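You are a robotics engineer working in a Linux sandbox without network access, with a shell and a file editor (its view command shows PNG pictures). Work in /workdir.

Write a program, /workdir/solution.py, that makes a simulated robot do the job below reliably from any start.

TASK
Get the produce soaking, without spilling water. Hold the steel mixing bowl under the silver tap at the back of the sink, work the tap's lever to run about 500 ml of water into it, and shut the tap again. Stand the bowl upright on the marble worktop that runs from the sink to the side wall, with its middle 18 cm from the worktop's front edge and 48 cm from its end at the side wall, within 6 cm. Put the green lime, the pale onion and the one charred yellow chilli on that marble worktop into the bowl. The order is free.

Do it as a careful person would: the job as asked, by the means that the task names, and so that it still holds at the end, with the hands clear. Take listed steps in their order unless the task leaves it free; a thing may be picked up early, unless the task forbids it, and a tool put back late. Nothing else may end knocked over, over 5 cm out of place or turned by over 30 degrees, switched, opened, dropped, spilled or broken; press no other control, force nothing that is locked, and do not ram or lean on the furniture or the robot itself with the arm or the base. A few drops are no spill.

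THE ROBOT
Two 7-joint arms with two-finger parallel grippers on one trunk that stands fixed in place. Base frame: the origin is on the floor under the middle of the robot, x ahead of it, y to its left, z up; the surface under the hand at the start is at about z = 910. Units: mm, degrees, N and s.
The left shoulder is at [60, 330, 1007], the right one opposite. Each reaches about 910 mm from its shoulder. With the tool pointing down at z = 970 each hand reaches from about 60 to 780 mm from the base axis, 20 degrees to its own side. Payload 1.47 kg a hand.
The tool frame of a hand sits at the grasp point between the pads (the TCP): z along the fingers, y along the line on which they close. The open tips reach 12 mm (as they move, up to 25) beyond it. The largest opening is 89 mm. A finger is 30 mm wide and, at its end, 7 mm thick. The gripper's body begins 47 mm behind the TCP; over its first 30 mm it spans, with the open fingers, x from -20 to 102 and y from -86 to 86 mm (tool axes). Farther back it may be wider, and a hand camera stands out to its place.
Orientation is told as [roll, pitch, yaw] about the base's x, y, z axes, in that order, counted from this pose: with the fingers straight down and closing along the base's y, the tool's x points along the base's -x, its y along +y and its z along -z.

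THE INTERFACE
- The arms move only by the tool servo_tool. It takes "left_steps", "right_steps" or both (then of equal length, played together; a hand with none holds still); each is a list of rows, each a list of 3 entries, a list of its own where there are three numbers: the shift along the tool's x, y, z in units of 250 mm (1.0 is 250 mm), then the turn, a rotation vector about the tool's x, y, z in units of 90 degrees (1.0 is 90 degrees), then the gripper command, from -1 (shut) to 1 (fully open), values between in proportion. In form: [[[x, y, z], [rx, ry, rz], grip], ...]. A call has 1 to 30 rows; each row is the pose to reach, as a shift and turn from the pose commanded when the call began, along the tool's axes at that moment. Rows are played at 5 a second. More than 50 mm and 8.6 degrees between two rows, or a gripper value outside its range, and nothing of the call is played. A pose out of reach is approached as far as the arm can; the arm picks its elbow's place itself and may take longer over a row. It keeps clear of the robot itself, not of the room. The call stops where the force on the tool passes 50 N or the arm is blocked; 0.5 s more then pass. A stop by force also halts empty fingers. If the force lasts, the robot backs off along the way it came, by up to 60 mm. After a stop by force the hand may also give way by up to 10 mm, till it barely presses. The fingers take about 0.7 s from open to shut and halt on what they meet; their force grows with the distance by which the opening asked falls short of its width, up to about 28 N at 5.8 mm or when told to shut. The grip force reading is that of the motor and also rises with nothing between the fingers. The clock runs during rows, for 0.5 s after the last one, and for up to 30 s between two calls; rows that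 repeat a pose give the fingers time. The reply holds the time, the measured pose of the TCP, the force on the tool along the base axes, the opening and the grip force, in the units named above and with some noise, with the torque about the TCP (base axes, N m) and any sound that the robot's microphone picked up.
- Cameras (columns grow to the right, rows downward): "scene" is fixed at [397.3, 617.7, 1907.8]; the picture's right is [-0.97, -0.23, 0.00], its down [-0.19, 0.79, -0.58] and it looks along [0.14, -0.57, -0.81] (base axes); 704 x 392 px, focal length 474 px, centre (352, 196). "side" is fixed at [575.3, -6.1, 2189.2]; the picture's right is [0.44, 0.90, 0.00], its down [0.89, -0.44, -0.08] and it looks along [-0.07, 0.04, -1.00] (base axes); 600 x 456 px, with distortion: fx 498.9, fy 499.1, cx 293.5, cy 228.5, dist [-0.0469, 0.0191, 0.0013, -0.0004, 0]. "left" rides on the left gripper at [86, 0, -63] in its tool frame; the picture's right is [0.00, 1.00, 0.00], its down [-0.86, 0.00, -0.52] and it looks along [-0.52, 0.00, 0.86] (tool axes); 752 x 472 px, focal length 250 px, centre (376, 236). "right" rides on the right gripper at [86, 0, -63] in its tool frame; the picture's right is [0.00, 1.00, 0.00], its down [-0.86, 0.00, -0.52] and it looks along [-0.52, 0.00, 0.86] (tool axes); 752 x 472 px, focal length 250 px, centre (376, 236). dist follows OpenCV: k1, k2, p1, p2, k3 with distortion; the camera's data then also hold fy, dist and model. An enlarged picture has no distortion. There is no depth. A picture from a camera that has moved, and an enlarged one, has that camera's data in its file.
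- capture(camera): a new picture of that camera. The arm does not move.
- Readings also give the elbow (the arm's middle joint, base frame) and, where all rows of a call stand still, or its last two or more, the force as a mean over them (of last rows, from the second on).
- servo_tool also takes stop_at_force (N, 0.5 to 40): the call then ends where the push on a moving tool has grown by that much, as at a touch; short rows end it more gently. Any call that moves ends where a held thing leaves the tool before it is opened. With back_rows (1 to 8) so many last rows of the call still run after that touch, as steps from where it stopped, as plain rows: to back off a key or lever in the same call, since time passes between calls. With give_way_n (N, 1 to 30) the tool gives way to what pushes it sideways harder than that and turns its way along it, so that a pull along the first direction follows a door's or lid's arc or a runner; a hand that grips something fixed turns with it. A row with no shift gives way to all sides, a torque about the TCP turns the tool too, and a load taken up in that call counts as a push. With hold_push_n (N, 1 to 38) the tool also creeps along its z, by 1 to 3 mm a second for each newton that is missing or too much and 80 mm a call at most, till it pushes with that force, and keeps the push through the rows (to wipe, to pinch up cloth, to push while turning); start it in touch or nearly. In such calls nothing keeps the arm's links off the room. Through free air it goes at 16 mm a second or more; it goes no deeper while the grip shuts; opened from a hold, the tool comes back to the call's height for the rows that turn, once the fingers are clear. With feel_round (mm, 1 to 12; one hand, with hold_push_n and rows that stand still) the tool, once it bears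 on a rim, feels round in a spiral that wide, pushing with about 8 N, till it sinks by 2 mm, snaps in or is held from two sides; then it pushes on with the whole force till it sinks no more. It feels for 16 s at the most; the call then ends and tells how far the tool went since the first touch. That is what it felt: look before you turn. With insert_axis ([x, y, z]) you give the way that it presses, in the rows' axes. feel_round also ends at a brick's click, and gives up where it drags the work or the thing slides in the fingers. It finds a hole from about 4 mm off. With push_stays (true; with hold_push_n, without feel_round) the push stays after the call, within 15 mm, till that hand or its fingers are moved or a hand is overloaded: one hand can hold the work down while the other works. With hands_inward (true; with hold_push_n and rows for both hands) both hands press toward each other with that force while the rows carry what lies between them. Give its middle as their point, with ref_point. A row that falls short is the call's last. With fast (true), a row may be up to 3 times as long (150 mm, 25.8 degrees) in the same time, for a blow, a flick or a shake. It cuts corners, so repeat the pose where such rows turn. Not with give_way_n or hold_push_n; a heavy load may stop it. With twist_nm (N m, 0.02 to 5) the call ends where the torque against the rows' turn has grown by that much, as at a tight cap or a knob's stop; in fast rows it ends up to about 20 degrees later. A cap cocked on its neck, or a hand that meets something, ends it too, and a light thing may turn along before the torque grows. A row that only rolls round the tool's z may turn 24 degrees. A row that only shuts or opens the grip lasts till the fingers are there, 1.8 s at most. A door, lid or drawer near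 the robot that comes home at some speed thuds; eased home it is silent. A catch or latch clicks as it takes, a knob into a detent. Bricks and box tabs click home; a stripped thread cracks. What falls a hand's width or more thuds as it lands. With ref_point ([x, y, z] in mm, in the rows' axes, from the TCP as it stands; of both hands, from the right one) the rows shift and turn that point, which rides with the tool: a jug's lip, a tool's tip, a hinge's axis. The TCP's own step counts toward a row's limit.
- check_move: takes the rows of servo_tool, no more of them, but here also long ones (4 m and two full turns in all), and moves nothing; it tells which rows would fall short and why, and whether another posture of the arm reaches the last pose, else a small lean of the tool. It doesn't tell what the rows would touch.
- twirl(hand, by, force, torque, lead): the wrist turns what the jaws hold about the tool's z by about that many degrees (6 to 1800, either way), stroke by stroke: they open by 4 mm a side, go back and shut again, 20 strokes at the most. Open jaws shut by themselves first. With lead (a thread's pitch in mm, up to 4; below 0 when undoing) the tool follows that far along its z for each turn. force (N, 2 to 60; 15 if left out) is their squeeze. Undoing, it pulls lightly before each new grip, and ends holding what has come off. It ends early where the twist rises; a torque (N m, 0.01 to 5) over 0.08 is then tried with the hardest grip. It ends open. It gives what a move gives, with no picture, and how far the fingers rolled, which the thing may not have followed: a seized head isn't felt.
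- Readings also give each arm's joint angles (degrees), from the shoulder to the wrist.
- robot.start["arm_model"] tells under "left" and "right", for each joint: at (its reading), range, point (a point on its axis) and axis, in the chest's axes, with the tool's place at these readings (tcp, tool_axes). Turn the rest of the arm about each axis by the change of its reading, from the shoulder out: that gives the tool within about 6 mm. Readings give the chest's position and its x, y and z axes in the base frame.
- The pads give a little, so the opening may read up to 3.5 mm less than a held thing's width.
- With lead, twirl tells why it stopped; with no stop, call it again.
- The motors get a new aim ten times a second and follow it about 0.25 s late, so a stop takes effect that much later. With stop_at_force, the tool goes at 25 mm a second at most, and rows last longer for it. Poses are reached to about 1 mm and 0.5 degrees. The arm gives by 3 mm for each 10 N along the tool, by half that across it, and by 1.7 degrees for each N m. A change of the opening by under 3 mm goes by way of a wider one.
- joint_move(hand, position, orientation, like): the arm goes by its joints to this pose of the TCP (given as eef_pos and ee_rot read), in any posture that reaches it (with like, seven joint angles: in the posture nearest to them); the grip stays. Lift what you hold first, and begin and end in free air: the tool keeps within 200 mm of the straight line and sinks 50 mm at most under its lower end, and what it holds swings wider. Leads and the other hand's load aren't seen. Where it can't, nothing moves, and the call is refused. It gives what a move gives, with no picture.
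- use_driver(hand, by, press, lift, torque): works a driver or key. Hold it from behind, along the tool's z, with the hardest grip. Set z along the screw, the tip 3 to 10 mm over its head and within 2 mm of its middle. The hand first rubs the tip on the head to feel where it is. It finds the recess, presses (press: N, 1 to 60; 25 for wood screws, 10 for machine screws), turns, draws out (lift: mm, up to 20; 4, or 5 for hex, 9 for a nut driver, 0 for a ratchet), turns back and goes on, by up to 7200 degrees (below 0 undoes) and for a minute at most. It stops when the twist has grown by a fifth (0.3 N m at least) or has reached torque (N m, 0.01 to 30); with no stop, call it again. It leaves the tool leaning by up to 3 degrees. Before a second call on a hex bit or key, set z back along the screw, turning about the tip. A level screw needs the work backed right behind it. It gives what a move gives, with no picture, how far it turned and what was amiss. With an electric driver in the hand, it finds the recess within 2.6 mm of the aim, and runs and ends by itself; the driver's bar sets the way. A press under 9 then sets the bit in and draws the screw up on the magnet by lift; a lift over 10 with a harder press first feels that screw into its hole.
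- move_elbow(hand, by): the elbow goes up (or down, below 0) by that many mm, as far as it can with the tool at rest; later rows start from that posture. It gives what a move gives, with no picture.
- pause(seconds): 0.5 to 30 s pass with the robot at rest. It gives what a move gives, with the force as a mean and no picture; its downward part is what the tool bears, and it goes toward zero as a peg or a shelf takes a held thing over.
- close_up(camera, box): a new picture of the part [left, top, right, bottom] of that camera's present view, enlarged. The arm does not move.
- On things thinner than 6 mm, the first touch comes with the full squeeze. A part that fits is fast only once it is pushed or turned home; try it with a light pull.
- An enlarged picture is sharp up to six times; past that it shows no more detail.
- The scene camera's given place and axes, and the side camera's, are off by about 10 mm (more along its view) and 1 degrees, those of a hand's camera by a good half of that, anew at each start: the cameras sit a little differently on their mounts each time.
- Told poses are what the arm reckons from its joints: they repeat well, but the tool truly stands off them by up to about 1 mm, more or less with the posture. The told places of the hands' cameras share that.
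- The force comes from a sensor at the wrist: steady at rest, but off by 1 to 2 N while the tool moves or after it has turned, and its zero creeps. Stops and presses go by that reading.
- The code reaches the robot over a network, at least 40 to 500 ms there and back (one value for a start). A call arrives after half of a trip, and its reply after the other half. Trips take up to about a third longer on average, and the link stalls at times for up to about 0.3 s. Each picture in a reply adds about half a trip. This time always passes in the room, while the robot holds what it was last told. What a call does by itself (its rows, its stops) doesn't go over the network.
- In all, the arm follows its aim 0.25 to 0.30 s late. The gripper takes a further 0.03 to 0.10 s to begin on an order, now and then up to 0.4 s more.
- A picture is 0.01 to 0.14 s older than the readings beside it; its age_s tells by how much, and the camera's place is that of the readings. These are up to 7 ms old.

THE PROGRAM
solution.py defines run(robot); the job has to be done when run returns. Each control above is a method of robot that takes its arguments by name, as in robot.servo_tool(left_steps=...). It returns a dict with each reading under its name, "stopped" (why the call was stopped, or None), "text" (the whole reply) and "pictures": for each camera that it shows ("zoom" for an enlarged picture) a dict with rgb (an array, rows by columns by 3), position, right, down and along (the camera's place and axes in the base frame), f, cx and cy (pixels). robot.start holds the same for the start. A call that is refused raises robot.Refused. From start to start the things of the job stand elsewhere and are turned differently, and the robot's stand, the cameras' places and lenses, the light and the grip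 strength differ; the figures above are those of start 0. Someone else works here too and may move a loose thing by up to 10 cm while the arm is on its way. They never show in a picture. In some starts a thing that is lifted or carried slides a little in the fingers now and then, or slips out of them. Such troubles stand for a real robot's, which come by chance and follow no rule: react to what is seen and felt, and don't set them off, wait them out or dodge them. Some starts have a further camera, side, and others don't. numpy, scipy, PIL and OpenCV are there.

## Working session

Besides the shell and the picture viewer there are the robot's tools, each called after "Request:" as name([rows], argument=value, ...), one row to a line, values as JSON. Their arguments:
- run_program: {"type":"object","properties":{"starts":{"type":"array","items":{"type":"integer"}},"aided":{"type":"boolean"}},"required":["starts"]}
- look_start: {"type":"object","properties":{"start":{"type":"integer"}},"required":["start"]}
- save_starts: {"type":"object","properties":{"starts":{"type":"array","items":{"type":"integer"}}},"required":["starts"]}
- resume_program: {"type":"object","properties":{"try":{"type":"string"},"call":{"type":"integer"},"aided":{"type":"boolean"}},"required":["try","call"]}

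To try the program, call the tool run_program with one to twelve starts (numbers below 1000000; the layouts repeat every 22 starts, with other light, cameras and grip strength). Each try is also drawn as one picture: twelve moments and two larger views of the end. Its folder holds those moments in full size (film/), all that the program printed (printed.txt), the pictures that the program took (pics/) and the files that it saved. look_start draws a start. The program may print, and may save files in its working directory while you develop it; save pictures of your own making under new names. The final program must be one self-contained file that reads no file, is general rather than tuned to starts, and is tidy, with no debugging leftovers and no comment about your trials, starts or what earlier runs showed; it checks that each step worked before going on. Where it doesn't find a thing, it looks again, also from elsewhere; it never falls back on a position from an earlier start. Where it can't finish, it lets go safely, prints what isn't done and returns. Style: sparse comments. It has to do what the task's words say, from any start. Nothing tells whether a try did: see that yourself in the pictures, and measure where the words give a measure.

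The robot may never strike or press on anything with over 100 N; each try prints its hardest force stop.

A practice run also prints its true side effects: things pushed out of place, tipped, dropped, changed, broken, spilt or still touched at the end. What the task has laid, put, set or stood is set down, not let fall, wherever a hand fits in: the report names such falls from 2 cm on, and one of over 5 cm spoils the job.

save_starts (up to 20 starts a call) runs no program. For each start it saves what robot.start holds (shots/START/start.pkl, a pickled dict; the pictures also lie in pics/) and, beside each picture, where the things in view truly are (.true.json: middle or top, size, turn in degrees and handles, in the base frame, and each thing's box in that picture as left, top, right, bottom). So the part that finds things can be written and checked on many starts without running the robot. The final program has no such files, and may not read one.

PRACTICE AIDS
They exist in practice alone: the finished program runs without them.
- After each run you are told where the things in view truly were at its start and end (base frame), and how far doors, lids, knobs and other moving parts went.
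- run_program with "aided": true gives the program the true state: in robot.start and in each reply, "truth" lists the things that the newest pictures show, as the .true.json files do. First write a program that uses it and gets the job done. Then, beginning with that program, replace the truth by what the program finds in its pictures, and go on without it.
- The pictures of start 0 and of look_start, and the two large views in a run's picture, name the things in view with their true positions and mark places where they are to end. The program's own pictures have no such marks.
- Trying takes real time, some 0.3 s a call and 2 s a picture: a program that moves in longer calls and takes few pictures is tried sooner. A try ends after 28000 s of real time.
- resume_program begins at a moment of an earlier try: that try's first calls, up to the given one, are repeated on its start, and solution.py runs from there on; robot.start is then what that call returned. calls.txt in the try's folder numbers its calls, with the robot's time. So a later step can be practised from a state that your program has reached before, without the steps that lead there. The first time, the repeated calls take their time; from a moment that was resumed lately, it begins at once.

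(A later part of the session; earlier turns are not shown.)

View /workdir/tmp/m.png

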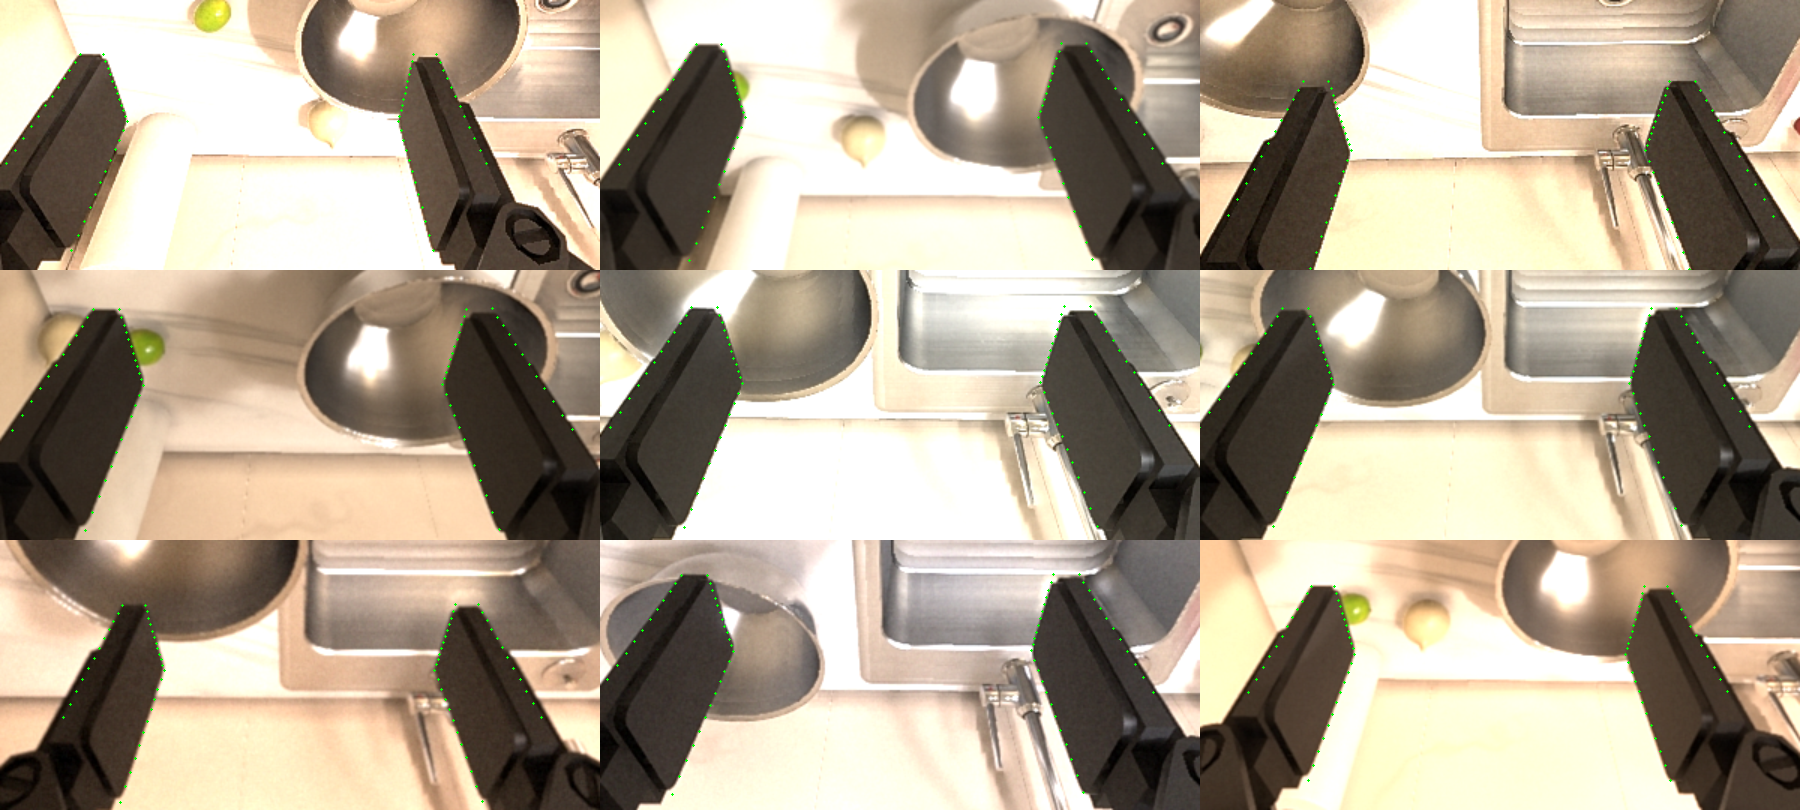

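```bash
cd /workdir && ls && ls dev runs && cat dev/p1_core.py dev/p2_hand.py
```

```text
dev
lg.sh
pics
runs
shots
solution.py
start0
tmp
dev:
body.py
dbg.py
ds.py
e1.py
e2.py
e3.py
e4.py
e5.py
e6.py
ed.py
k.py
lib.py
mkt.sh
p1_core.py
p2_hand.py
p3_plan.py
p4_see.py
p4_truth.py
p5_job.py
sim.py
t1.py
t10.py
t11.py
t12.py
t13.py
t14.py
t2.py
t3.py
t4.py
t5.py
t6.py
t7.py
t8.py
t9.py
u.py
water.py

runs:
003_start0
004_start0
005_start0
006_start0
007_start1
008_start0
009_start0
010_start0
011_start0
012_start0
013_start0
013_start1
014_start1
014_start13
014_start14
014_start9
015_start10
015_start11
015_start12
015_start15
015_start16
015_start2
015_start3
015_start4
015_start5
015_start6
015_start7
015_start8
016_start17
016_start18
016_start19
016_start20
016_start21
016_start22
016_start27
016_start37
"""Run water into the mixing bowl, stand it on the worktop and put the produce in.

The right hand handles the bowl and the produce, the left hand works the tap.
Lengths are in mm, angles in degrees, forces in N.
"""
import cv2
import numpy as np
from scipy import ndimage
from scipy.optimize import least_squares
from scipy.spatial.transform import Rotation

EX, EY, EZ = np.eye(3)
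NOTHING = np.zeros((0, 4))
TOOL_DOWN = np.diag([-1.0, 1.0, -1.0])
CAMERA_PLACE, CAMERA_TILT = np.array([86.0, 0.0, -63.0]), 31.0
EASY_POSTURE = np.array([0.0, 0, 0, 100, 0, 70, 0])
STRAIGHT_ELBOW = 25.0
PARKED = np.array([-25.0, -45, 0, 125, 0, 65, 0])

# The shape of the sink unit. Its x and y count from the worktop's front corner
# at the side wall, which is found in the pictures.
TOP = 910.0
DEPTH = 615.0
SINK_RIM = np.array([[95.0, 618.0], [605.0, 1158.0]])
BASIN = np.array([[132.0, 657.0], [498.0, 1115.0]])
BASIN_FLOOR = 735.0
TAP_FOOT = np.array([555.0, 888.0, TOP])
OUTLET = np.array([365.0, 888.0, 1130.0])
LEVER_HUB = np.array([555.0, 828.0, 962.0])
LEVER_WAY = np.array([0.0, -0.058, 0.998])
LEVER_LENGTH = 98.0

BOWL_HEIGHT = 125.0
BOWL_LIP = 129.0
BOWL_AXES = (122.0, 137.0)
BOWL_FLOOR = TOP + 7.0
RIM = TOP + BOWL_HEIGHT
ROLL_RADIUS, ROLL_HEIGHT = 56.0, 230.0
HALF_SIZES = {"chilli": (44.0, 16.5, 10.5), "lime": (29.0, 25.0, 24.0), "onion": (37.0, 37.0, 37.0)}

# Capsules (link, end, end, radius, balls) of the right arm standing straight up,
# from its shoulder. The left arm is its mirror image.
LINKS = [
    (1, (0, 80, 0), (0, 80, 112), 56, 3),
    (1, (0, 35, 112), (0, 0, 112), 50, 2),
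    (2, (0, 0, 170), (0, 0, 260), 46, 3),
    (2, (52, 40, 293), (52, -72, 293), 49, 4),
    (3, (14, -70, 336), (-25, -64, 380), 46, 2),
    (3, (-25, -32, 380), (-25, 0, 380), 44, 2),
    (4, (-25, 0, 425), (-25, 0, 472), 44, 2),
    (4, (-25, -32, 508), (-25, -56, 550), 35, 2),
    (4, (-25, -58, 592), (-25, -58, 635), 36, 2),
    (5, (-25, -10, 635), (-101, 0, 635), 45, 3),
    (5, (-101, 0, 680), (-101, 0, 725), 42, 2),
]


class Failed(Exception):
    pass


def unit(v):
    v = np.asarray(v, float)
    return v / np.linalg.norm(v, axis=-1, keepdims=True)


def norm(v):
    return np.linalg.norm(v, axis=-1)


def turn(axis, degrees):
    return Rotation.from_rotvec(unit(axis) * np.radians(degrees)[..., None]).as_matrix()


def rotvec(matrix):
    return Rotation.from_matrix(matrix).as_rotvec()


def apply(matrix, v):
    return np.einsum("...ij,...j->...i", matrix, np.asarray(v, float))


def aim(heading, dip, roll=0.0):
    """Tool axes with the fingers along a heading, dipped below level; camera on top at roll 0."""
    level = np.column_stack([EZ, -EY, EX])
    return turn(EZ, heading) @ turn(EY, dip) @ level @ turn(EZ, roll)


def at_height(xy, z):
    return np.array([xy[0], xy[1], z], float)


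def tip_reach(opening):
    """How far the fingertips stand beyond the TCP."""
    return np.interp(opening, [0, 25, 45, 65, 78, 89], [25, 24.7, 23, 19.5, 16, 12])


def hand_balls(opening):
    """Balls (x, y, z, radius) that cover the gripper; the last eight are the pads."""
    half, tip = opening / 2, tip_reach(opening)
    balls = [(0, 0, -135, 44), (86, 0, -72, 22), (56, 0, -102, 13), (-38, 0, -100, 27)]
    for side in (-1, 1):
        balls += [(0, side * 27, -72, 28), (0, side * 18, -103, 37),
                  (0, side * (half + 9), tip - 46, 15), (0, side * (0.65 * half + 43), -52, 16)]
    for side in (-1, 1):
        balls += [(x, side * (half + 4), tip - back, 8) for x in (-8, 8) for back in (8, 25)]
    return np.array(balls, float)


def bowl_radius(depth):
    """Radius of the bowl's wall at a depth below its rim."""
    return BOWL_AXES[0] * np.sqrt(np.clip(1 - (depth / BOWL_AXES[1]) ** 2, 0, 1))


def bowl_balls():
    """Balls that cover the bowl, from the middle of its rim."""
    balls = []
    for depth, count in ((4, 28), (50, 16), (90, 12), (115, 8)):
        a = np.linspace(0, 2 * np.pi, count, endpoint=False)
        r = bowl_radius(depth) - (4 if depth > 10 else 0)
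        balls += [(r * np.cos(t), r * np.sin(t), -depth, 9) for t in a]
    return np.array(balls)


def segment_distance(points, a, b):
    t = np.clip((points - a) @ (b - a) / ((b - a) @ (b - a)), 0, 1)
    return norm(points - a - t[..., None] * (b - a))


class Kinematics:
    """One arm's joints and shape; every method takes a batch of postures."""

    def __init__(self, model, chest):
        self.at = np.array(model["at"], float)
        self.range = np.array(model["range"], float)
        self.points = np.array(model["point"]) + chest
        self.axes = unit(model["axis"])
        self.tcp = np.array(model["tcp"]) + chest
        self.tool = Rotation.from_matrix(np.array(model["tool_axes"]).T).as_matrix()
        self.shoulder = self.points[0]
        self.cross = np.array([np.cross(np.eye(3), a) for a in self.axes])
        mirror = [1, -np.sign(self.shoulder[1]), 1]
        turns, shifts = self.frames(np.zeros((1, 7)))
        link, balls = [], []
        for i, a, b, radius, count in LINKS:
            for centre in np.linspace(a, b, count) * mirror + self.shoulder:
                link.append(i)
                balls.append([*turns[0, i].T @ (centre - shifts[0, i]), radius])
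        self.link, self.link_balls = np.array(link), np.array(balls)

    def frames(self, q):
        angle = np.radians(q - self.at)[..., None, None]
        steps = np.eye(3) + np.sin(angle) * self.cross + (1 - np.cos(angle)) * (self.cross @ self.cross)
        offsets = self.points - apply(steps, self.points)
        turns, shifts = [steps[:, 0]], [offsets[:, 0]]
        for i in range(1, 7):
            shifts.append(shifts[-1] + apply(turns[-1], offsets[:, i]))
            turns.append(turns[-1] @ steps[:, i])
        return np.stack(turns, 1), np.stack(shifts, 1)

    def pose(self, q):
        turns, shifts = self.frames(q)
        return turns[:, 6] @ self.tcp + shifts[:, 6], turns[:, 6] @ self.tool

    def solve(self, position, axes, q, rounds=40):
        """Least joint motion to a pose, as the arm itself takes it; also the miss in mm."""
        q = np.array(q, float)
        for done in range(rounds + 1):
            turns, shifts = self.frames(q)
            tcp = turns[:, 6] @ self.tcp + shifts[:, 6]
            error = np.hstack([(position - tcp) / 300, rotvec(axes @ (turns[:, 6] @ self.tool).swapaxes(1, 2))])
            miss = 300 * norm(error)
            if done == rounds or miss.max() < 0.2:
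                return q, miss
            spin = apply(turns, self.axes)
            lever = tcp[:, None] - apply(turns, self.points) - shifts
            jac = np.concatenate([np.cross(spin, lever) / 300, spin], 2)
            step = np.degrees(jac @ np.linalg.solve(jac.swapaxes(1, 2) @ jac + 1e-3 * np.eye(6), error[..., None]))[..., 0]
            step *= 20 / np.maximum(20, np.abs(step).max(1, keepdims=True))
            q = np.clip(q + step, self.range[:, 0] + 4, self.range[:, 1] - 4)

    def balls(self, q, carried):
        """The balls of the links, then those that ride with the tool."""
        turns, shifts = self.frames(q)
        links = apply(turns[:, self.link], self.link_balls[:, :3]) + shifts[:, self.link]
        tool = (carried[..., :3] @ self.tool.T + self.tcp) @ turns[:, 6].swapaxes(1, 2) + shifts[:, 6, None]
        radii = [np.broadcast_to(b[..., 3:], (len(q), b.shape[-2], 1)) for b in (self.link_balls, carried)]
        return np.concatenate([np.concatenate([links, tool], 1), np.concatenate(radii, 1)], 2)

    def self_gap(self, balls):
        """Room between the hand with its load and the upper arm."""
        count = len(self.link)
        return ball_gaps(balls[:, count - 2:], balls[:, :count][:, self.link <= 3]).min(1)


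def ball_gaps(balls, others):
    a, b = balls[..., :3], others[..., :3]
    squared = (a * a).sum(-1)[..., None] + (b * b).sum(-1)[..., None, :] - 2 * a @ b.swapaxes(-1, -2)
    return (np.sqrt(np.maximum(squared, 0)) - others[..., None, :, 3]).min(-1) - balls[..., 3]


class Piece:
    """A piece of produce; its heading is that of its long axis, if it has one."""

    def __init__(self, name, xy, heading=None, floor=TOP):
        self.name, self.heading = name, heading
        self.length, self.width, self.height = HALF_SIZES[name]
        self.centre = at_height(xy, floor + self.height)

    def differs(self, other):
        turned = self.name == "chilli" and abs((self.heading - other.heading + 90) % 180 - 90) > 12
        return turned or norm(self.centre - other.centre) > 12

    def balls(self):
        if self.heading is None:
            return np.array([[*self.centre, self.length]])
        end = apply(turn(EZ, self.heading), EX) * (self.length - self.width)
        return np.array([[*self.centre + end * share, self.width] for share in (-1, 0, 1)])


class Room:
    """What is known of the kitchen, in the base frame."""

    def __init__(self, corner):
        self.corner = at_height(corner, 0)
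        self.bowl = None
        self.roll = None
        self.produce = {}

    def counter_gap(self, balls):
        p = balls[..., :3] - self.corner
        height = p[..., 2] - TOP
        inside = np.minimum(p[..., :2] - BASIN[0], BASIN[1] - p[..., :2]).min(-1)
        beside = np.maximum(inside, -p[..., 0])
        gap = np.where(beside > 0, np.hypot(beside, np.maximum(height, 0)), height)
        return np.minimum(gap, p[..., 2] - BASIN_FLOOR) - balls[..., 3]

    def fixed_gap(self, balls):
        """Room to the walls, the tap, the things beyond the sink and the robot's mast."""
        p = balls[..., :3] - self.corner
        gaps = [p[..., 1], DEPTH - p[..., 0], norm(balls[..., :2] - [-77, 0]) - 60,
                norm(np.maximum([100, SINK_RIM[1, 1] + 10, -1150] - p * [1, 1, -1], 0))]
        reach = TAP_FOOT[0] - OUTLET[0]
        arch = [at_height(TAP_FOOT, 1175) + reach / 2 * np.array([np.cos(a) - 1, 0, np.sin(a)])
                for a in np.linspace(0, np.pi, 5)]
        pipe = [TAP_FOOT, *arch, OUTLET + 12 * EZ]
        gaps += [segment_distance(p, a, b) - 16 for a, b in zip(pipe, pipe[1:])]
        return np.min(gaps, 0) - balls[..., 3]

    def bowl_gap(self, balls):
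        r = norm(balls[..., :2] - self.bowl)
        depth = TOP + BOWL_HEIGHT - balls[..., 2]
        lip = np.hypot(r - BOWL_LIP + 4, depth) - 4
        wall = np.abs(np.hypot(r / BOWL_AXES[0], depth / BOWL_AXES[1]) - 1) * 125 - 5
        return np.where(depth > 0, np.minimum(lip, wall), lip) - balls[..., 3]

    def gap(self, balls, ignore=()):
        gaps = [self.fixed_gap(balls)]
        if "counter" not in ignore:
            gaps.append(self.counter_gap(balls))
        if self.bowl is not None and "bowl" not in ignore:
            gaps.append(self.bowl_gap(balls))
        if self.roll is not None:
            out = norm(balls[..., :2] - self.roll) - ROLL_RADIUS
            above = balls[..., 2] - TOP - ROLL_HEIGHT
            gaps.append(np.where(above > 0, np.hypot(np.maximum(out, 0), above), out) - balls[..., 3])
        for name, item in self.produce.items():
            if name not in ignore:
                gaps.append(ball_gaps(balls, item.balls()))
        return np.min(gaps, 0)


def between(a, b, shares):
    """Poses at these shares of the straight way from pose a to pose b."""
    swing = rotvec(b[1] @ a[1].swapaxes(-1, -2))
    return [(a[0] + (b[0] - a[0]) * s, Rotation.from_rotvec(swing * s).as_matrix() @ a[1]) for s in shares]


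def steps_needed(a, b, mm, degrees):
    swing = np.degrees(norm(rotvec(b[1] @ a[1].swapaxes(-1, -2))))
    return int(np.ceil(max(np.max(norm(b[0] - a[0])) / mm, np.max(swing) / degrees, 1)))


def expect_clear(stopped):
    if stopped:
        raise Failed(f"a move ended early: {stopped}")


class Hand:
    """One arm: its latest readings, its commanded pose and its moves."""

    def __init__(self, robot, name, readings):
        self.robot, self.name, self.readings = robot, name, readings
        self.kin = Kinematics(robot.start["arm_model"][name], np.array(robot.start["chest position"]))
        self.target = self.pose
        self.asked = self.opening

    def read(self, what):
        return np.array(self.readings[f"{self.name}_{what}"], float)

    @property
    def pose(self):
        return self.read("eef_pos"), Rotation.from_euler("xyz", self.read("ee_rot"), degrees=True).as_matrix() @ TOOL_DOWN

    @property
    def opening(self):
        return float(self.read("opening"))

    @property
    def q(self):
        return self.read("joint angles")

    def balls(self):
        return self.kin.balls(self.q[None], hand_balls(self.opening))[0]

    def pose_at(self, q):
        place, axes = self.kin.pose(q[None])
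        return place[0], axes[0]

    def stands_like(self, q):
        here, there = self.kin.balls(np.array([self.q, q]), NOTHING)[:, self.kin.link > 1]
        return norm(here - there).max() < 25

    def play(self, poses, opening=None, **options):
        """Play poses as rows; returns why the arm stopped, or None."""
        openings = np.broadcast_to(self.asked if opening is None else opening, len(poses))
        self.asked = openings[-1]
        grips = np.clip(openings / 44.4 - 1, -1, 1).tolist()
        for first in range(0, len(poses), 30):
            chunk = poses[first:first + 30]
            place, axes = self.target
            rows = [[(axes.T @ (p - place) / 250).tolist(), (np.degrees(rotvec(axes.T @ r)) / 90).tolist(), grip]
                    for (p, r), grip in zip(chunk, grips[first:])]
            reply = self.robot.servo_tool(**{f"{self.name}_steps": rows}, **options)
            self.readings.update(reply)
            short = "out of reach" in reply["text"]
            if reply["stopped"] or short:
                self.target = self.pose
                return reply["stopped"] or "out of reach"
            self.target = chunk[-1]
        return None

    def move(self, place, axes=None, opening=None, speed=200.0, spin=35.0, **options):
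        """Go straight to a pose, easing in and out; speed and spin are the highest per second."""
        goal = (np.asarray(place, float), self.target[1] if axes is None else axes)
        count = steps_needed(self.target, goal, speed / 5 / 1.25, spin / 5 / 1.25)
        t = (np.arange(count) + 0.5) / count
        pace = np.cumsum(np.minimum(np.minimum(t, 1 - t), 0.2))
        return self.play(between(self.target, goal, pace / pace[-1]), opening, **options)

    def shift(self, by, **options):
        return self.move(self.target[0] + by, **options)

    def grip(self, *openings):
        self.play([self.target] * len(openings), openings)
        return self.opening

    def swing(self, q):
        """Go by the joints; returns whether the arm took that posture."""
        place, axes = self.pose_at(q)
        angles = Rotation.from_matrix(axes @ TOOL_DOWN).as_euler("xyz", degrees=True)
        try:
            reply = self.robot.joint_move(hand=self.name, position=place.tolist(), orientation=angles.tolist(), like=q.tolist())
        except self.robot.Refused:
            return False
        self.readings.update(reply)
        self.target = self.pose
        expect_clear(reply["stopped"])
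        return self.stands_like(q)

    def rest(self, seconds=0.6):
        """The mean force on the tool while it stands still."""
        self.readings.update(self.robot.pause(seconds=seconds))
        return self.read("mean force")
```

```bash
cd /workdir && cat dev/p3_plan.py
```

```text
class Planner:
    """Tries many ways at once on the model of one arm and scores the room that each leaves."""

    def __init__(self, hand, room, others):
        self.kin, self.hand, self.room, self.others = hand.kin, hand, room, others

    def gaps(self, q, carried, ignore=()):
        balls = self.kin.balls(q, carried)
        gaps = self.room.gap(balls, ignore)
        gaps[:, 0] = np.minimum(gaps[:, 0], self.kin.self_gap(balls) - 5)
        if self.others is not None:
            gaps = np.minimum(gaps, ball_gaps(balls, self.others) - 15)
        return gaps

    def gap(self, q, carried, touching=(), exempt=0):
        """The least room; the last `exempt` balls may come close to the things in `touching`."""
        gaps = self.gaps(q, carried)
        if exempt:
            gaps[:, -exempt:] = self.room.gap(self.kin.balls(q, carried)[:, -exempt:], touching)
        limits = np.minimum(q - self.kin.range[:, 0], self.kin.range[:, 1] - q).min(1)
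        return np.min([gaps.min(1), 4 * limits - 16, q[:, 3] - STRAIGHT_ELBOW], 0)

    def swings_well(self, q):
        """A joint move may end with the wrist flipped where that stands over the shoulder."""
        wrist = self.kin.balls(q, NOTHING)[:, np.argmax(self.kin.link == 5), :3] - self.kin.shoulder
        return (norm(wrist[:, :2]) > 0.8 * (wrist[:, 2] - 112)) & (q[:, 5] > 8)

    def staging(self, goal, carried, rng):
        """A posture fit for a joint move, from which the goal is reached in a straight line."""
        if self.swings_well(goal[None])[0]:
            return goal
        count, (place, axes) = 200, self.kin.pose(goal[None])
        shifts = unit((place - self.kin.shoulder) * [1, 1, 0]) * rng.uniform(0, 250, (count, 1)) + rng.normal(size=(count, 3)) * 50
        q, gap = self.follow(np.tile(goal, (count, 1)), (place + shifts, axes), carried)
        gap[~self.swings_well(q)] = -100
        i = np.argmax(np.minimum(gap, 35) - 0.02 * norm(shifts))
        if gap[i] < 3:
            raise Failed(f"no clear way for the {self.hand.name} arm")
        return q[i]

    def postures(self, pose, rng):
        """A random elbow-up posture for each pose, and whether it reaches."""
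        place, axes = pose
        out = place - self.kin.shoulder
        bearing = np.degrees(np.arctan2(out[:, 1], out[:, 0])) * self.kin.axes[0, 2]
        far = np.clip((norm(out) - 300) / 500, 0, 1)[:, None]
        q = (1 - far) * [0, -25, 0, 130, 0, 70, 0] + far * [0, 50, 0, 60, 0, 40, 0]
        q += rng.normal(size=q.shape) * [25, 10, 30, 8, 25, 15, 60]
        q[:, 0] += bearing
        q, miss = self.kin.solve(place, axes, q)
        return q, (miss < 1) & (q[:, 5] > 8)

    def follow(self, q, goal, carried, touching=(), exempt=0):
        """Where the joints end on the straight way to a pose, and the least room on it."""
        start = self.kin.pose(q)
        count = steps_needed(start, goal, 25, 6)
        least = np.full(len(q), np.inf)
        for place, axes in between(start, goal, np.arange(1, count + 1) / count):
            moved, miss = self.kin.solve(place, axes, q, rounds=6)
            rough = (miss > 1) | (np.abs(moved - q).max(1) > 25)
            q = moved
            least = np.minimum(least, np.where(rough, -100, self.gap(q, carried, touching, exempt)))
        return q, least

    def route(self, goal, carried, rng, direct=True):
        """Postures to swing through, from the present one to the goal."""
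        start = self.hand.q
        wanted = min(30.0, self.gap(np.array([start, goal]), carried).min() - 3)
        shares = np.linspace(0, 1, 16)[:, None, None]

        def least(a, b):
            way = a + (b - a) * shares
            places = self.kin.pose(way.reshape(-1, 7))[0].reshape(16, -1, 3)
            sag = np.minimum(places[0, :, 2], places[-1, :, 2]) - places[..., 2].min(0)
            stray = norm(places - places[0] - (places[-1] - places[0]) * shares).max(0)
            gap = self.gap(way.reshape(-1, 7), carried).reshape(16, -1).min(0)
            return np.where((sag < 35) & (stray < 160), gap, -100)

        if direct and least(start[None], goal[None])[0] >= wanted:
            return [goal]
        best = None
        for spread, count in ((12, 1), (25, 1), (15, 2), (25, 2), (40, 2), (30, 3)):
            stops = np.linspace(start, goal, count + 2)[:, None].repeat(150, 1)
            stops[1:-1] += spread * (rng.normal(size=(150, 7)) + 0.4 * rng.normal(size=(count, 150, 7)))
            gap = np.min([least(a, b) for a, b in zip(stops, stops[1:])], 0)
            gap[~np.all([self.swings_well(q) for q in stops[1:-1]], 0)] = -100
            i = np.argmax(np.minimum(gap, wanted) - 0.01 * norm(np.diff(stops, axis=0)).sum(0))
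            if best is None or gap[i] > best[0]:
                best = gap[i], list(stops[1:, i])
            if best[0] >= wanted - 2:
                break
        if best[0] < min(wanted - 2, 5):
            raise Failed(f"no clear way for the {self.hand.name} arm")
        return best[1]


def top(scores, count):
    return np.argsort(-scores)[:count]


def in_tool(balls, pose):
    """Balls given in the base frame, in the tool's axes at a pose (or batch of poses)."""
    centres = (balls[..., :3] - pose[0][..., None, :]) @ pose[1]
    return np.concatenate([centres, np.broadcast_to(balls[..., 3:], centres[..., :1].shape)], -1)


def with_hand(opening, load):
    hand = hand_balls(opening)
    return np.concatenate([np.broadcast_to(hand, load.shape[:-2] + hand.shape), load], -2)


def back_off(pose, mm):
    return pose[0] - mm * pose[1][..., 2], pose[1]


def lever_pose(pose, hub, angle):
    """The hand's pose once it has tipped the lever forward; the pin swivels between the pads."""
    tipped = turn(-EY, angle)
    pin = tipped @ LEVER_WAY
    pads = pose[1][..., 1]
    twist = np.cross(pads, unit(pads - (pads @ pin)[..., None] * pin))
    axes = Rotation.from_rotvec(twist).as_matrix() @ pose[1]
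    held = pose[0] + PIN_AHEAD * pose[1][..., 2]
    return hub + (held - hub) @ tipped.T - PIN_AHEAD * axes[..., 2], axes


PIN_AHEAD = 6.0
PIN_HELD_AT = 82.0
LEVER_OPENING = 36.0
LEVER_BACK_OFF = 55.0


def plan_lever(planner, hub, rng):
    """A posture that holds the lever, high above the bowl and beside the water."""
    count = 1500
    heading, dip = rng.uniform(2, 30, count), rng.uniform(5, 42, count)
    axes = aim(heading, dip)
    pose = lever_pose((hub + PIN_HELD_AT * LEVER_WAY - PIN_AHEAD * axes[..., 2], axes), hub, 0.0)
    q, reached = planner.postures(pose, rng)
    outlet = planner.room.corner + OUTLET

    def merit(q):
        balls = planner.kin.balls(q, hand_balls(12))
        dry = (segment_distance(balls[..., :3], outlet, outlet - 300 * EZ) - balls[..., 3]).min(1)
        forearm = balls[:, :len(planner.kin.link)][:, planner.kin.link >= 3]
        clear = (forearm[..., 2] - forearm[..., 3]).min(1) + (forearm[..., 1] - outlet[1]).min(1)
        return np.minimum(dry, 35) + 0.15 * (clear - 1000)

    keep = top(np.where(reached, merit(q) + np.minimum(planner.gap(q, hand_balls(LEVER_OPENING)), 18), -np.inf), 100)
    q, pose = q[keep], (pose[0][keep], pose[1][keep])
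    pulled, gap_pulled = planner.follow(q, lever_pose(pose, hub, 25.0), hand_balls(12))
    before, gap_before = planner.follow(q, back_off(pose, LEVER_BACK_OFF), hand_balls(LEVER_OPENING))
    pushed = planner.follow(q, lever_pose(pose, hub, -10.0), hand_balls(12))[0]
    gap = np.where(reached[keep], np.min([gap_pulled, gap_before, pushed[:, 3] - STRAIGHT_ELBOW], 0), -100)
    i = np.argmax(2 * np.minimum(gap, 18) + np.minimum(merit(q), merit(pulled)))
    if gap[i] < 3:
        raise Failed("the lever is out of reach")
    return np.array([before[i], q[i], pulled[i]])


GRIP_DEPTH = 44.0
RIM_OPENING = 50.0
RIM_BACK_OFF = 90.0
CARRY_TILT = 6.0


def held_bowl(middle, heading, tilt=0.0):
    """The pose that pinches the bowl's wall; heading points into the bowl and tilt raises its far side."""
    slope = 2 + np.degrees(np.arctan(bowl_radius(GRIP_DEPTH + 6) - bowl_radius(GRIP_DEPTH + 7)))
    frame = turn(EZ, heading) @ turn(-EY, tilt)
    return (middle + apply(frame, [-bowl_radius(GRIP_DEPTH), 0, -GRIP_DEPTH]),
            frame @ turn(-EY, slope) @ aim(0.0, 90.0, -90.0))


def bowl_in_hand(hanging=False):
    """Balls of the hand and of the bowl as it sags there, or hangs by its lip."""
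    place, axes = held_bowl(np.zeros(3), 0.0)
    slide, sags = (25, (8.0, 22.0)) if hanging else (0, (0.0, 11.0))
    bowl = [in_tool(bowl_balls(), (place, turn(-EY, sag) @ axes)) + [0, 0, slide, 0] for sag in sags]
    return with_hand(16, np.vstack(bowl))


def in_base(balls, pose):
    centres = balls[..., :3] @ pose[1].swapaxes(-1, -2) + pose[0][..., None, :]
    return np.concatenate([centres, np.broadcast_to(balls[..., 3:], centres[..., :1].shape)], -1)


def low_path(room, start, goal, carried):
    """Poses from the start to just above the goal, each as low as clears the room."""
    count = steps_needed(start, goal, 20, 5)
    poses = between(start, goal, np.arange(1, count + 1) / count)
    lifts = np.arange(0, 200, 8.0)
    needed = []
    for place, axes in poses:
        gaps = room.gap(in_base(carried, (place + lifts[:, None] * EZ, axes)), ["bowl"]).min(1)
        needed.append(lifts[np.argmax(np.minimum(gaps, 25) - 0.05 * lifts)])
    needed = ndimage.uniform_filter1d(np.array(needed), 3, mode="nearest")
    return [(place + lift * EZ, axes) for (place, axes), lift in zip(poses, needed)]


def try_carry(planner, q, goal, carried):
    """The posture after carrying the bowl to the goal and drawing back, and the least room."""
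    room, start = planner.room, planner.kin.pose(q[None])
    standing, room.bowl = room.bowl, None
    q, least = q[None], np.inf
    legs = [(pose, carried) for pose in low_path(room, (start[0][0], start[1][0]), goal, carried)]
    for pose, balls in legs + [(pose, hand_balls(RIM_OPENING)) for pose in (goal, back_off(goal, RIM_BACK_OFF))]:
        q, gap = planner.follow(q, pose, balls)
        least = min(least, gap[0])
    room.bowl = standing
    return q[0], least


def bearing(planner, xy):
    out = xy[:2] - planner.kin.shoulder[:2]
    return np.degrees(np.arctan2(out[1], out[0]))


def plan_fill(planner, left_balls, rng):
    """How to take the bowl and where to hold it, so that the left arm has room at the lever."""
    room, count, carried = planner.room, 4000, bowl_in_hand()
    heading, tilt, off_middle = rng.uniform(20, 80, count), rng.uniform(2, 26, count), rng.uniform(20, 62, count)
    middle = room.corner + OUTLET - apply(turn(EZ, rng.uniform(30, 85, count)), EX) * off_middle[:, None]
    middle[:, 2] = rng.uniform(925, 1010, count)
    under = held_bowl(middle, heading, tilt)
    q, reached = planner.postures(under, rng)
    cost = 0.12 * off_middle + 0.35 * np.abs(tilt - CARRY_TILT)
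    beside = Planner(planner.hand, room, left_balls)
    gap = np.full(count, -100.0)
    tried = top(np.where(reached, np.minimum(beside.gap(q, carried[::4]), 35) - cost, -np.inf), 300)
    gap[tried] = np.where(reached[tried], beside.gap(q[tried], carried), -100)

    ways = []
    for i in top(np.minimum(gap, 35) - cost, 40):
        first = bearing(planner, room.bowl) + rng.uniform(-10, 45) * (1 + len(ways) / 30)
        before, least = try_carry(planner, q[i], held_bowl(at_height(room.bowl, RIM), first), carried)
        score = min(gap[i], 35) + 2 * min(least, 20) - cost[i] - 0.03 * abs(first - heading[i])
        ways.append((score, min(gap[i], least), before, first, (under[0][i], under[1][i])))
        if len(ways) >= 8 and max(ways, key=lambda way: way[0])[1] > 15:
            break
    best = max(ways, key=lambda way: way[0])
    print("fill", len(ways), round(best[1]), round(best[3]), best[2], [(np.round(middle[i] - room.corner), round(heading[i]), round(tilt[i]), round(off_middle[i]), round(gap[i])) for i in range(count) if (under[0][i] == best[4][0]).all()])  # DEBUG
    if best[1] < 3:
        raise Failed("the bowl can't be brought under the tap")
    return best[2:]


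def plan_take(planner, spot, rng):
    """The posture before the bowl and the heading with which to move it to a spot."""
    count, bowl, open_hand = 200, planner.room.bowl, hand_balls(RIM_OPENING)
    heading = bearing(planner, bowl) + rng.normal(size=count) * 35
    pose = held_bowl(at_height(bowl, RIM), heading)
    q, reached = planner.postures(pose, rng)
    free = (["bowl"], len(open_hand))
    before, gap = planner.follow(q, back_off(pose, RIM_BACK_OFF), open_hand, *free)
    gap = np.minimum(gap, planner.follow(q, held_bowl(at_height(spot, RIM), heading), open_hand, *free)[1])
    i = np.argmax(np.where(reached, np.minimum(gap, 25), -100) - 0.03 * norm(q - EASY_POSTURE))
    if not reached[i] or gap[i] < 3:
        raise Failed("the bowl is out of reach")
    return before[i], heading[i]


def plan_set_down(planner, spot, carried):
    """The heading with which the held bowl is best stood on a spot."""
    inward = planner.hand.target[1][:, 2]
    now = np.degrees(np.arctan2(inward[1], inward[0]))
    headings = bearing(planner, spot) + np.arange(-30.0, 61, 15)
    gaps = [try_carry(planner, planner.hand.q, held_bowl(at_height(spot, RIM), h, CARRY_TILT), carried)[1] for h in headings]
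    print("setdown", np.round(gaps))  # DEBUG
    return headings[np.argmax(np.minimum(gaps, 15) - 0.05 * np.abs(headings - now))]


def plan_view(planner, place, target, carried, rng):
    """A posture that brings the hand's camera near a place, looking at a target."""
    count = 400
    eye = place + rng.normal(size=(count, 3)) * rng.uniform(0, 90, (count, 1))
    along = unit(target - eye)
    ahead = apply(turn(EZ, bearing(planner, target) * rng.uniform(0, 1, count)), EX)
    right = unit(np.cross(along, ahead))
    axes = np.stack([np.cross(right, along), right, along], 2) @ turn(EY, CAMERA_TILT)
    q, reached = planner.postures((eye - axes @ CAMERA_PLACE, axes), rng)
    gap = np.where(reached, planner.gap(q, carried), -100)
    i = np.argmax(6 * np.minimum(gap, 40) - norm(eye - place) - 0.1 * norm(q - planner.hand.q))
    print("view", np.round(eye[i] - place), round(gap[i]), q[i])  # DEBUG
    if gap[i] < 10:
        raise Failed("no room to look from there")
    return q[i]


def wide_enough(piece):
    return min(2 * piece.width + 26, 88.8)


def grasp_pose(piece, axes):
    """The pose with the piece between the pads and the shut fingertips just clear of the worktop."""
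    tip = tip_reach(2 * piece.width - 10)
    place = piece.centre - (tip - 16) * axes[..., 2]
    rise = np.abs(axes[..., 2, :])
    lowest = place[..., 2] - rise @ [13, wide_enough(piece) / 2 + 5, tip]
    return place + np.maximum(TOP + 2 - lowest, 0)[..., None] * EZ, axes


def hover_pose(pose):
    return pose[0] - 85 * pose[1][..., 2] + (75 + 65 * pose[1][..., 2, 2:]) * EZ, pose[1]


def plan_pick(planner, piece, rng):
    """The posture above a piece from which it is best taken, the tool's axes and the least room."""
    count, open_hand = 3000, hand_balls(wide_enough(piece))
    flat = piece.height < 15
    skew = rng.normal(size=count) * (6 if flat else 25)
    pitch, lean = rng.uniform(-1, 1, count) * (50 if flat else 88), rng.normal(size=count) * 9
    heading = rng.uniform(0, 360, count) if piece.heading is None else piece.heading + skew + 180 * rng.integers(0, 2, count)
    pose = grasp_pose(piece, turn(EZ, heading) @ turn(EX, lean) @ turn(EY, pitch) @ TOOL_DOWN)
    cost = (0.3 * np.abs(pitch) + 1.2 * np.abs(lean)) if flat else (0.1 * np.abs(pitch) + 0.35 * np.abs(lean))
    if piece.heading is not None:
        cost += (0.5 if flat else 0.25) * np.abs(skew)
    q, reached = planner.postures(pose, rng)
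    cost += 0.015 * norm(q - EASY_POSTURE)
    gap = np.where(reached, planner.gap(q, open_hand, ["counter"], 8), -100)

    keep = top(2 * np.minimum(gap, 20) - cost, 120)
    q, pose, cost = q[keep], (pose[0][keep], pose[1][keep]), cost[keep]
    above, least = planner.follow(q, hover_pose(pose), open_hand, ["counter"], 8)
    gap = np.minimum(gap[keep], least)
    i = np.argmax(2 * np.minimum(gap, 20) - cost)
    print("pick", piece.name, round(gap[i]), "h,p,l,s", *[round(v[keep][i]) for v in (heading, pitch, lean, skew)], above[i], reached.sum())  # DEBUG
    if gap[i] < 2:
        raise Failed(f"the hand can't get at the {piece.name}")
    return above[i], pose[1][i]


def drop_pose(bowl, spot, held, axes):
    """The pose that rests the held piece (balls in the tool's axes) on a spot of the bowl's floor."""
    balls = held[:, :3] @ axes.swapaxes(-1, -2)
    place = at_height(bowl, 0) + spot - balls.mean(-2)
    place[..., 2] = BOWL_FLOOR - (balls[..., 2] - held[:, 3]).min(-1)
    return place, axes


def over_bowl(pose):
    return pose[0] + (BOWL_HEIGHT + 30) * EZ, pose[1]


def plan_drop(planner, piece, held, inside, rng):
    """The posture over the bowl, the spot in it and the tool's axes, clear of what is in there."""
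    count, hand = 1500, hand_balls(2 * piece.width + 12)
    spot = apply(turn(EZ, rng.uniform(0, 360, count)), EX) * rng.uniform(20, 42, (count, 1))
    pitch, lean = rng.normal(size=count) * 14, rng.normal(size=count) * 7
    axes = turn(EZ, rng.uniform(0, 360, count)) @ turn(EX, lean) @ turn(EY, pitch) @ TOOL_DOWN
    pose = drop_pose(planner.room.bowl, spot, held, axes)
    q, reached = planner.postures(pose, rng)
    cost = 0.1 * np.abs(pitch) + 0.2 * np.abs(lean) + 0.04 * norm(q - planner.hand.q) - 0.3 * norm(spot)
    if len(inside):
        beside = ball_gaps(in_base(np.vstack([hand, held]), pose), inside + [*planner.room.bowl, 0, 0]).min(1)
        cost -= 1.5 * np.minimum(beside, 12)
    gap = np.where(reached, planner.gap(q, hand, ["counter", "bowl"], 8), -100)
    cost -= np.minimum(planner.room.bowl_gap(in_base(hand[-8:], pose)).min(1), 5)

    keep = top(2 * np.minimum(gap, 18) - cost, 60)
    above, least = planner.follow(q[keep], over_bowl((pose[0][keep], axes[keep])), hand, ["counter", "bowl"], 8)
    gap = np.minimum(gap[keep], least)
    i = np.argmax(2 * np.minimum(gap, 18) - cost[keep])
    print("drop", piece.name, round(gap[i]), spot[keep][i], round(pitch[keep][i]), round(lean[keep][i]), len(inside) and round(beside[keep][i]), above[i])  # DEBUG
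    if gap[i] < 2:
        raise Failed("the hand can't reach into the bowl")
    return above[i], spot[keep][i], axes[keep][i]
```

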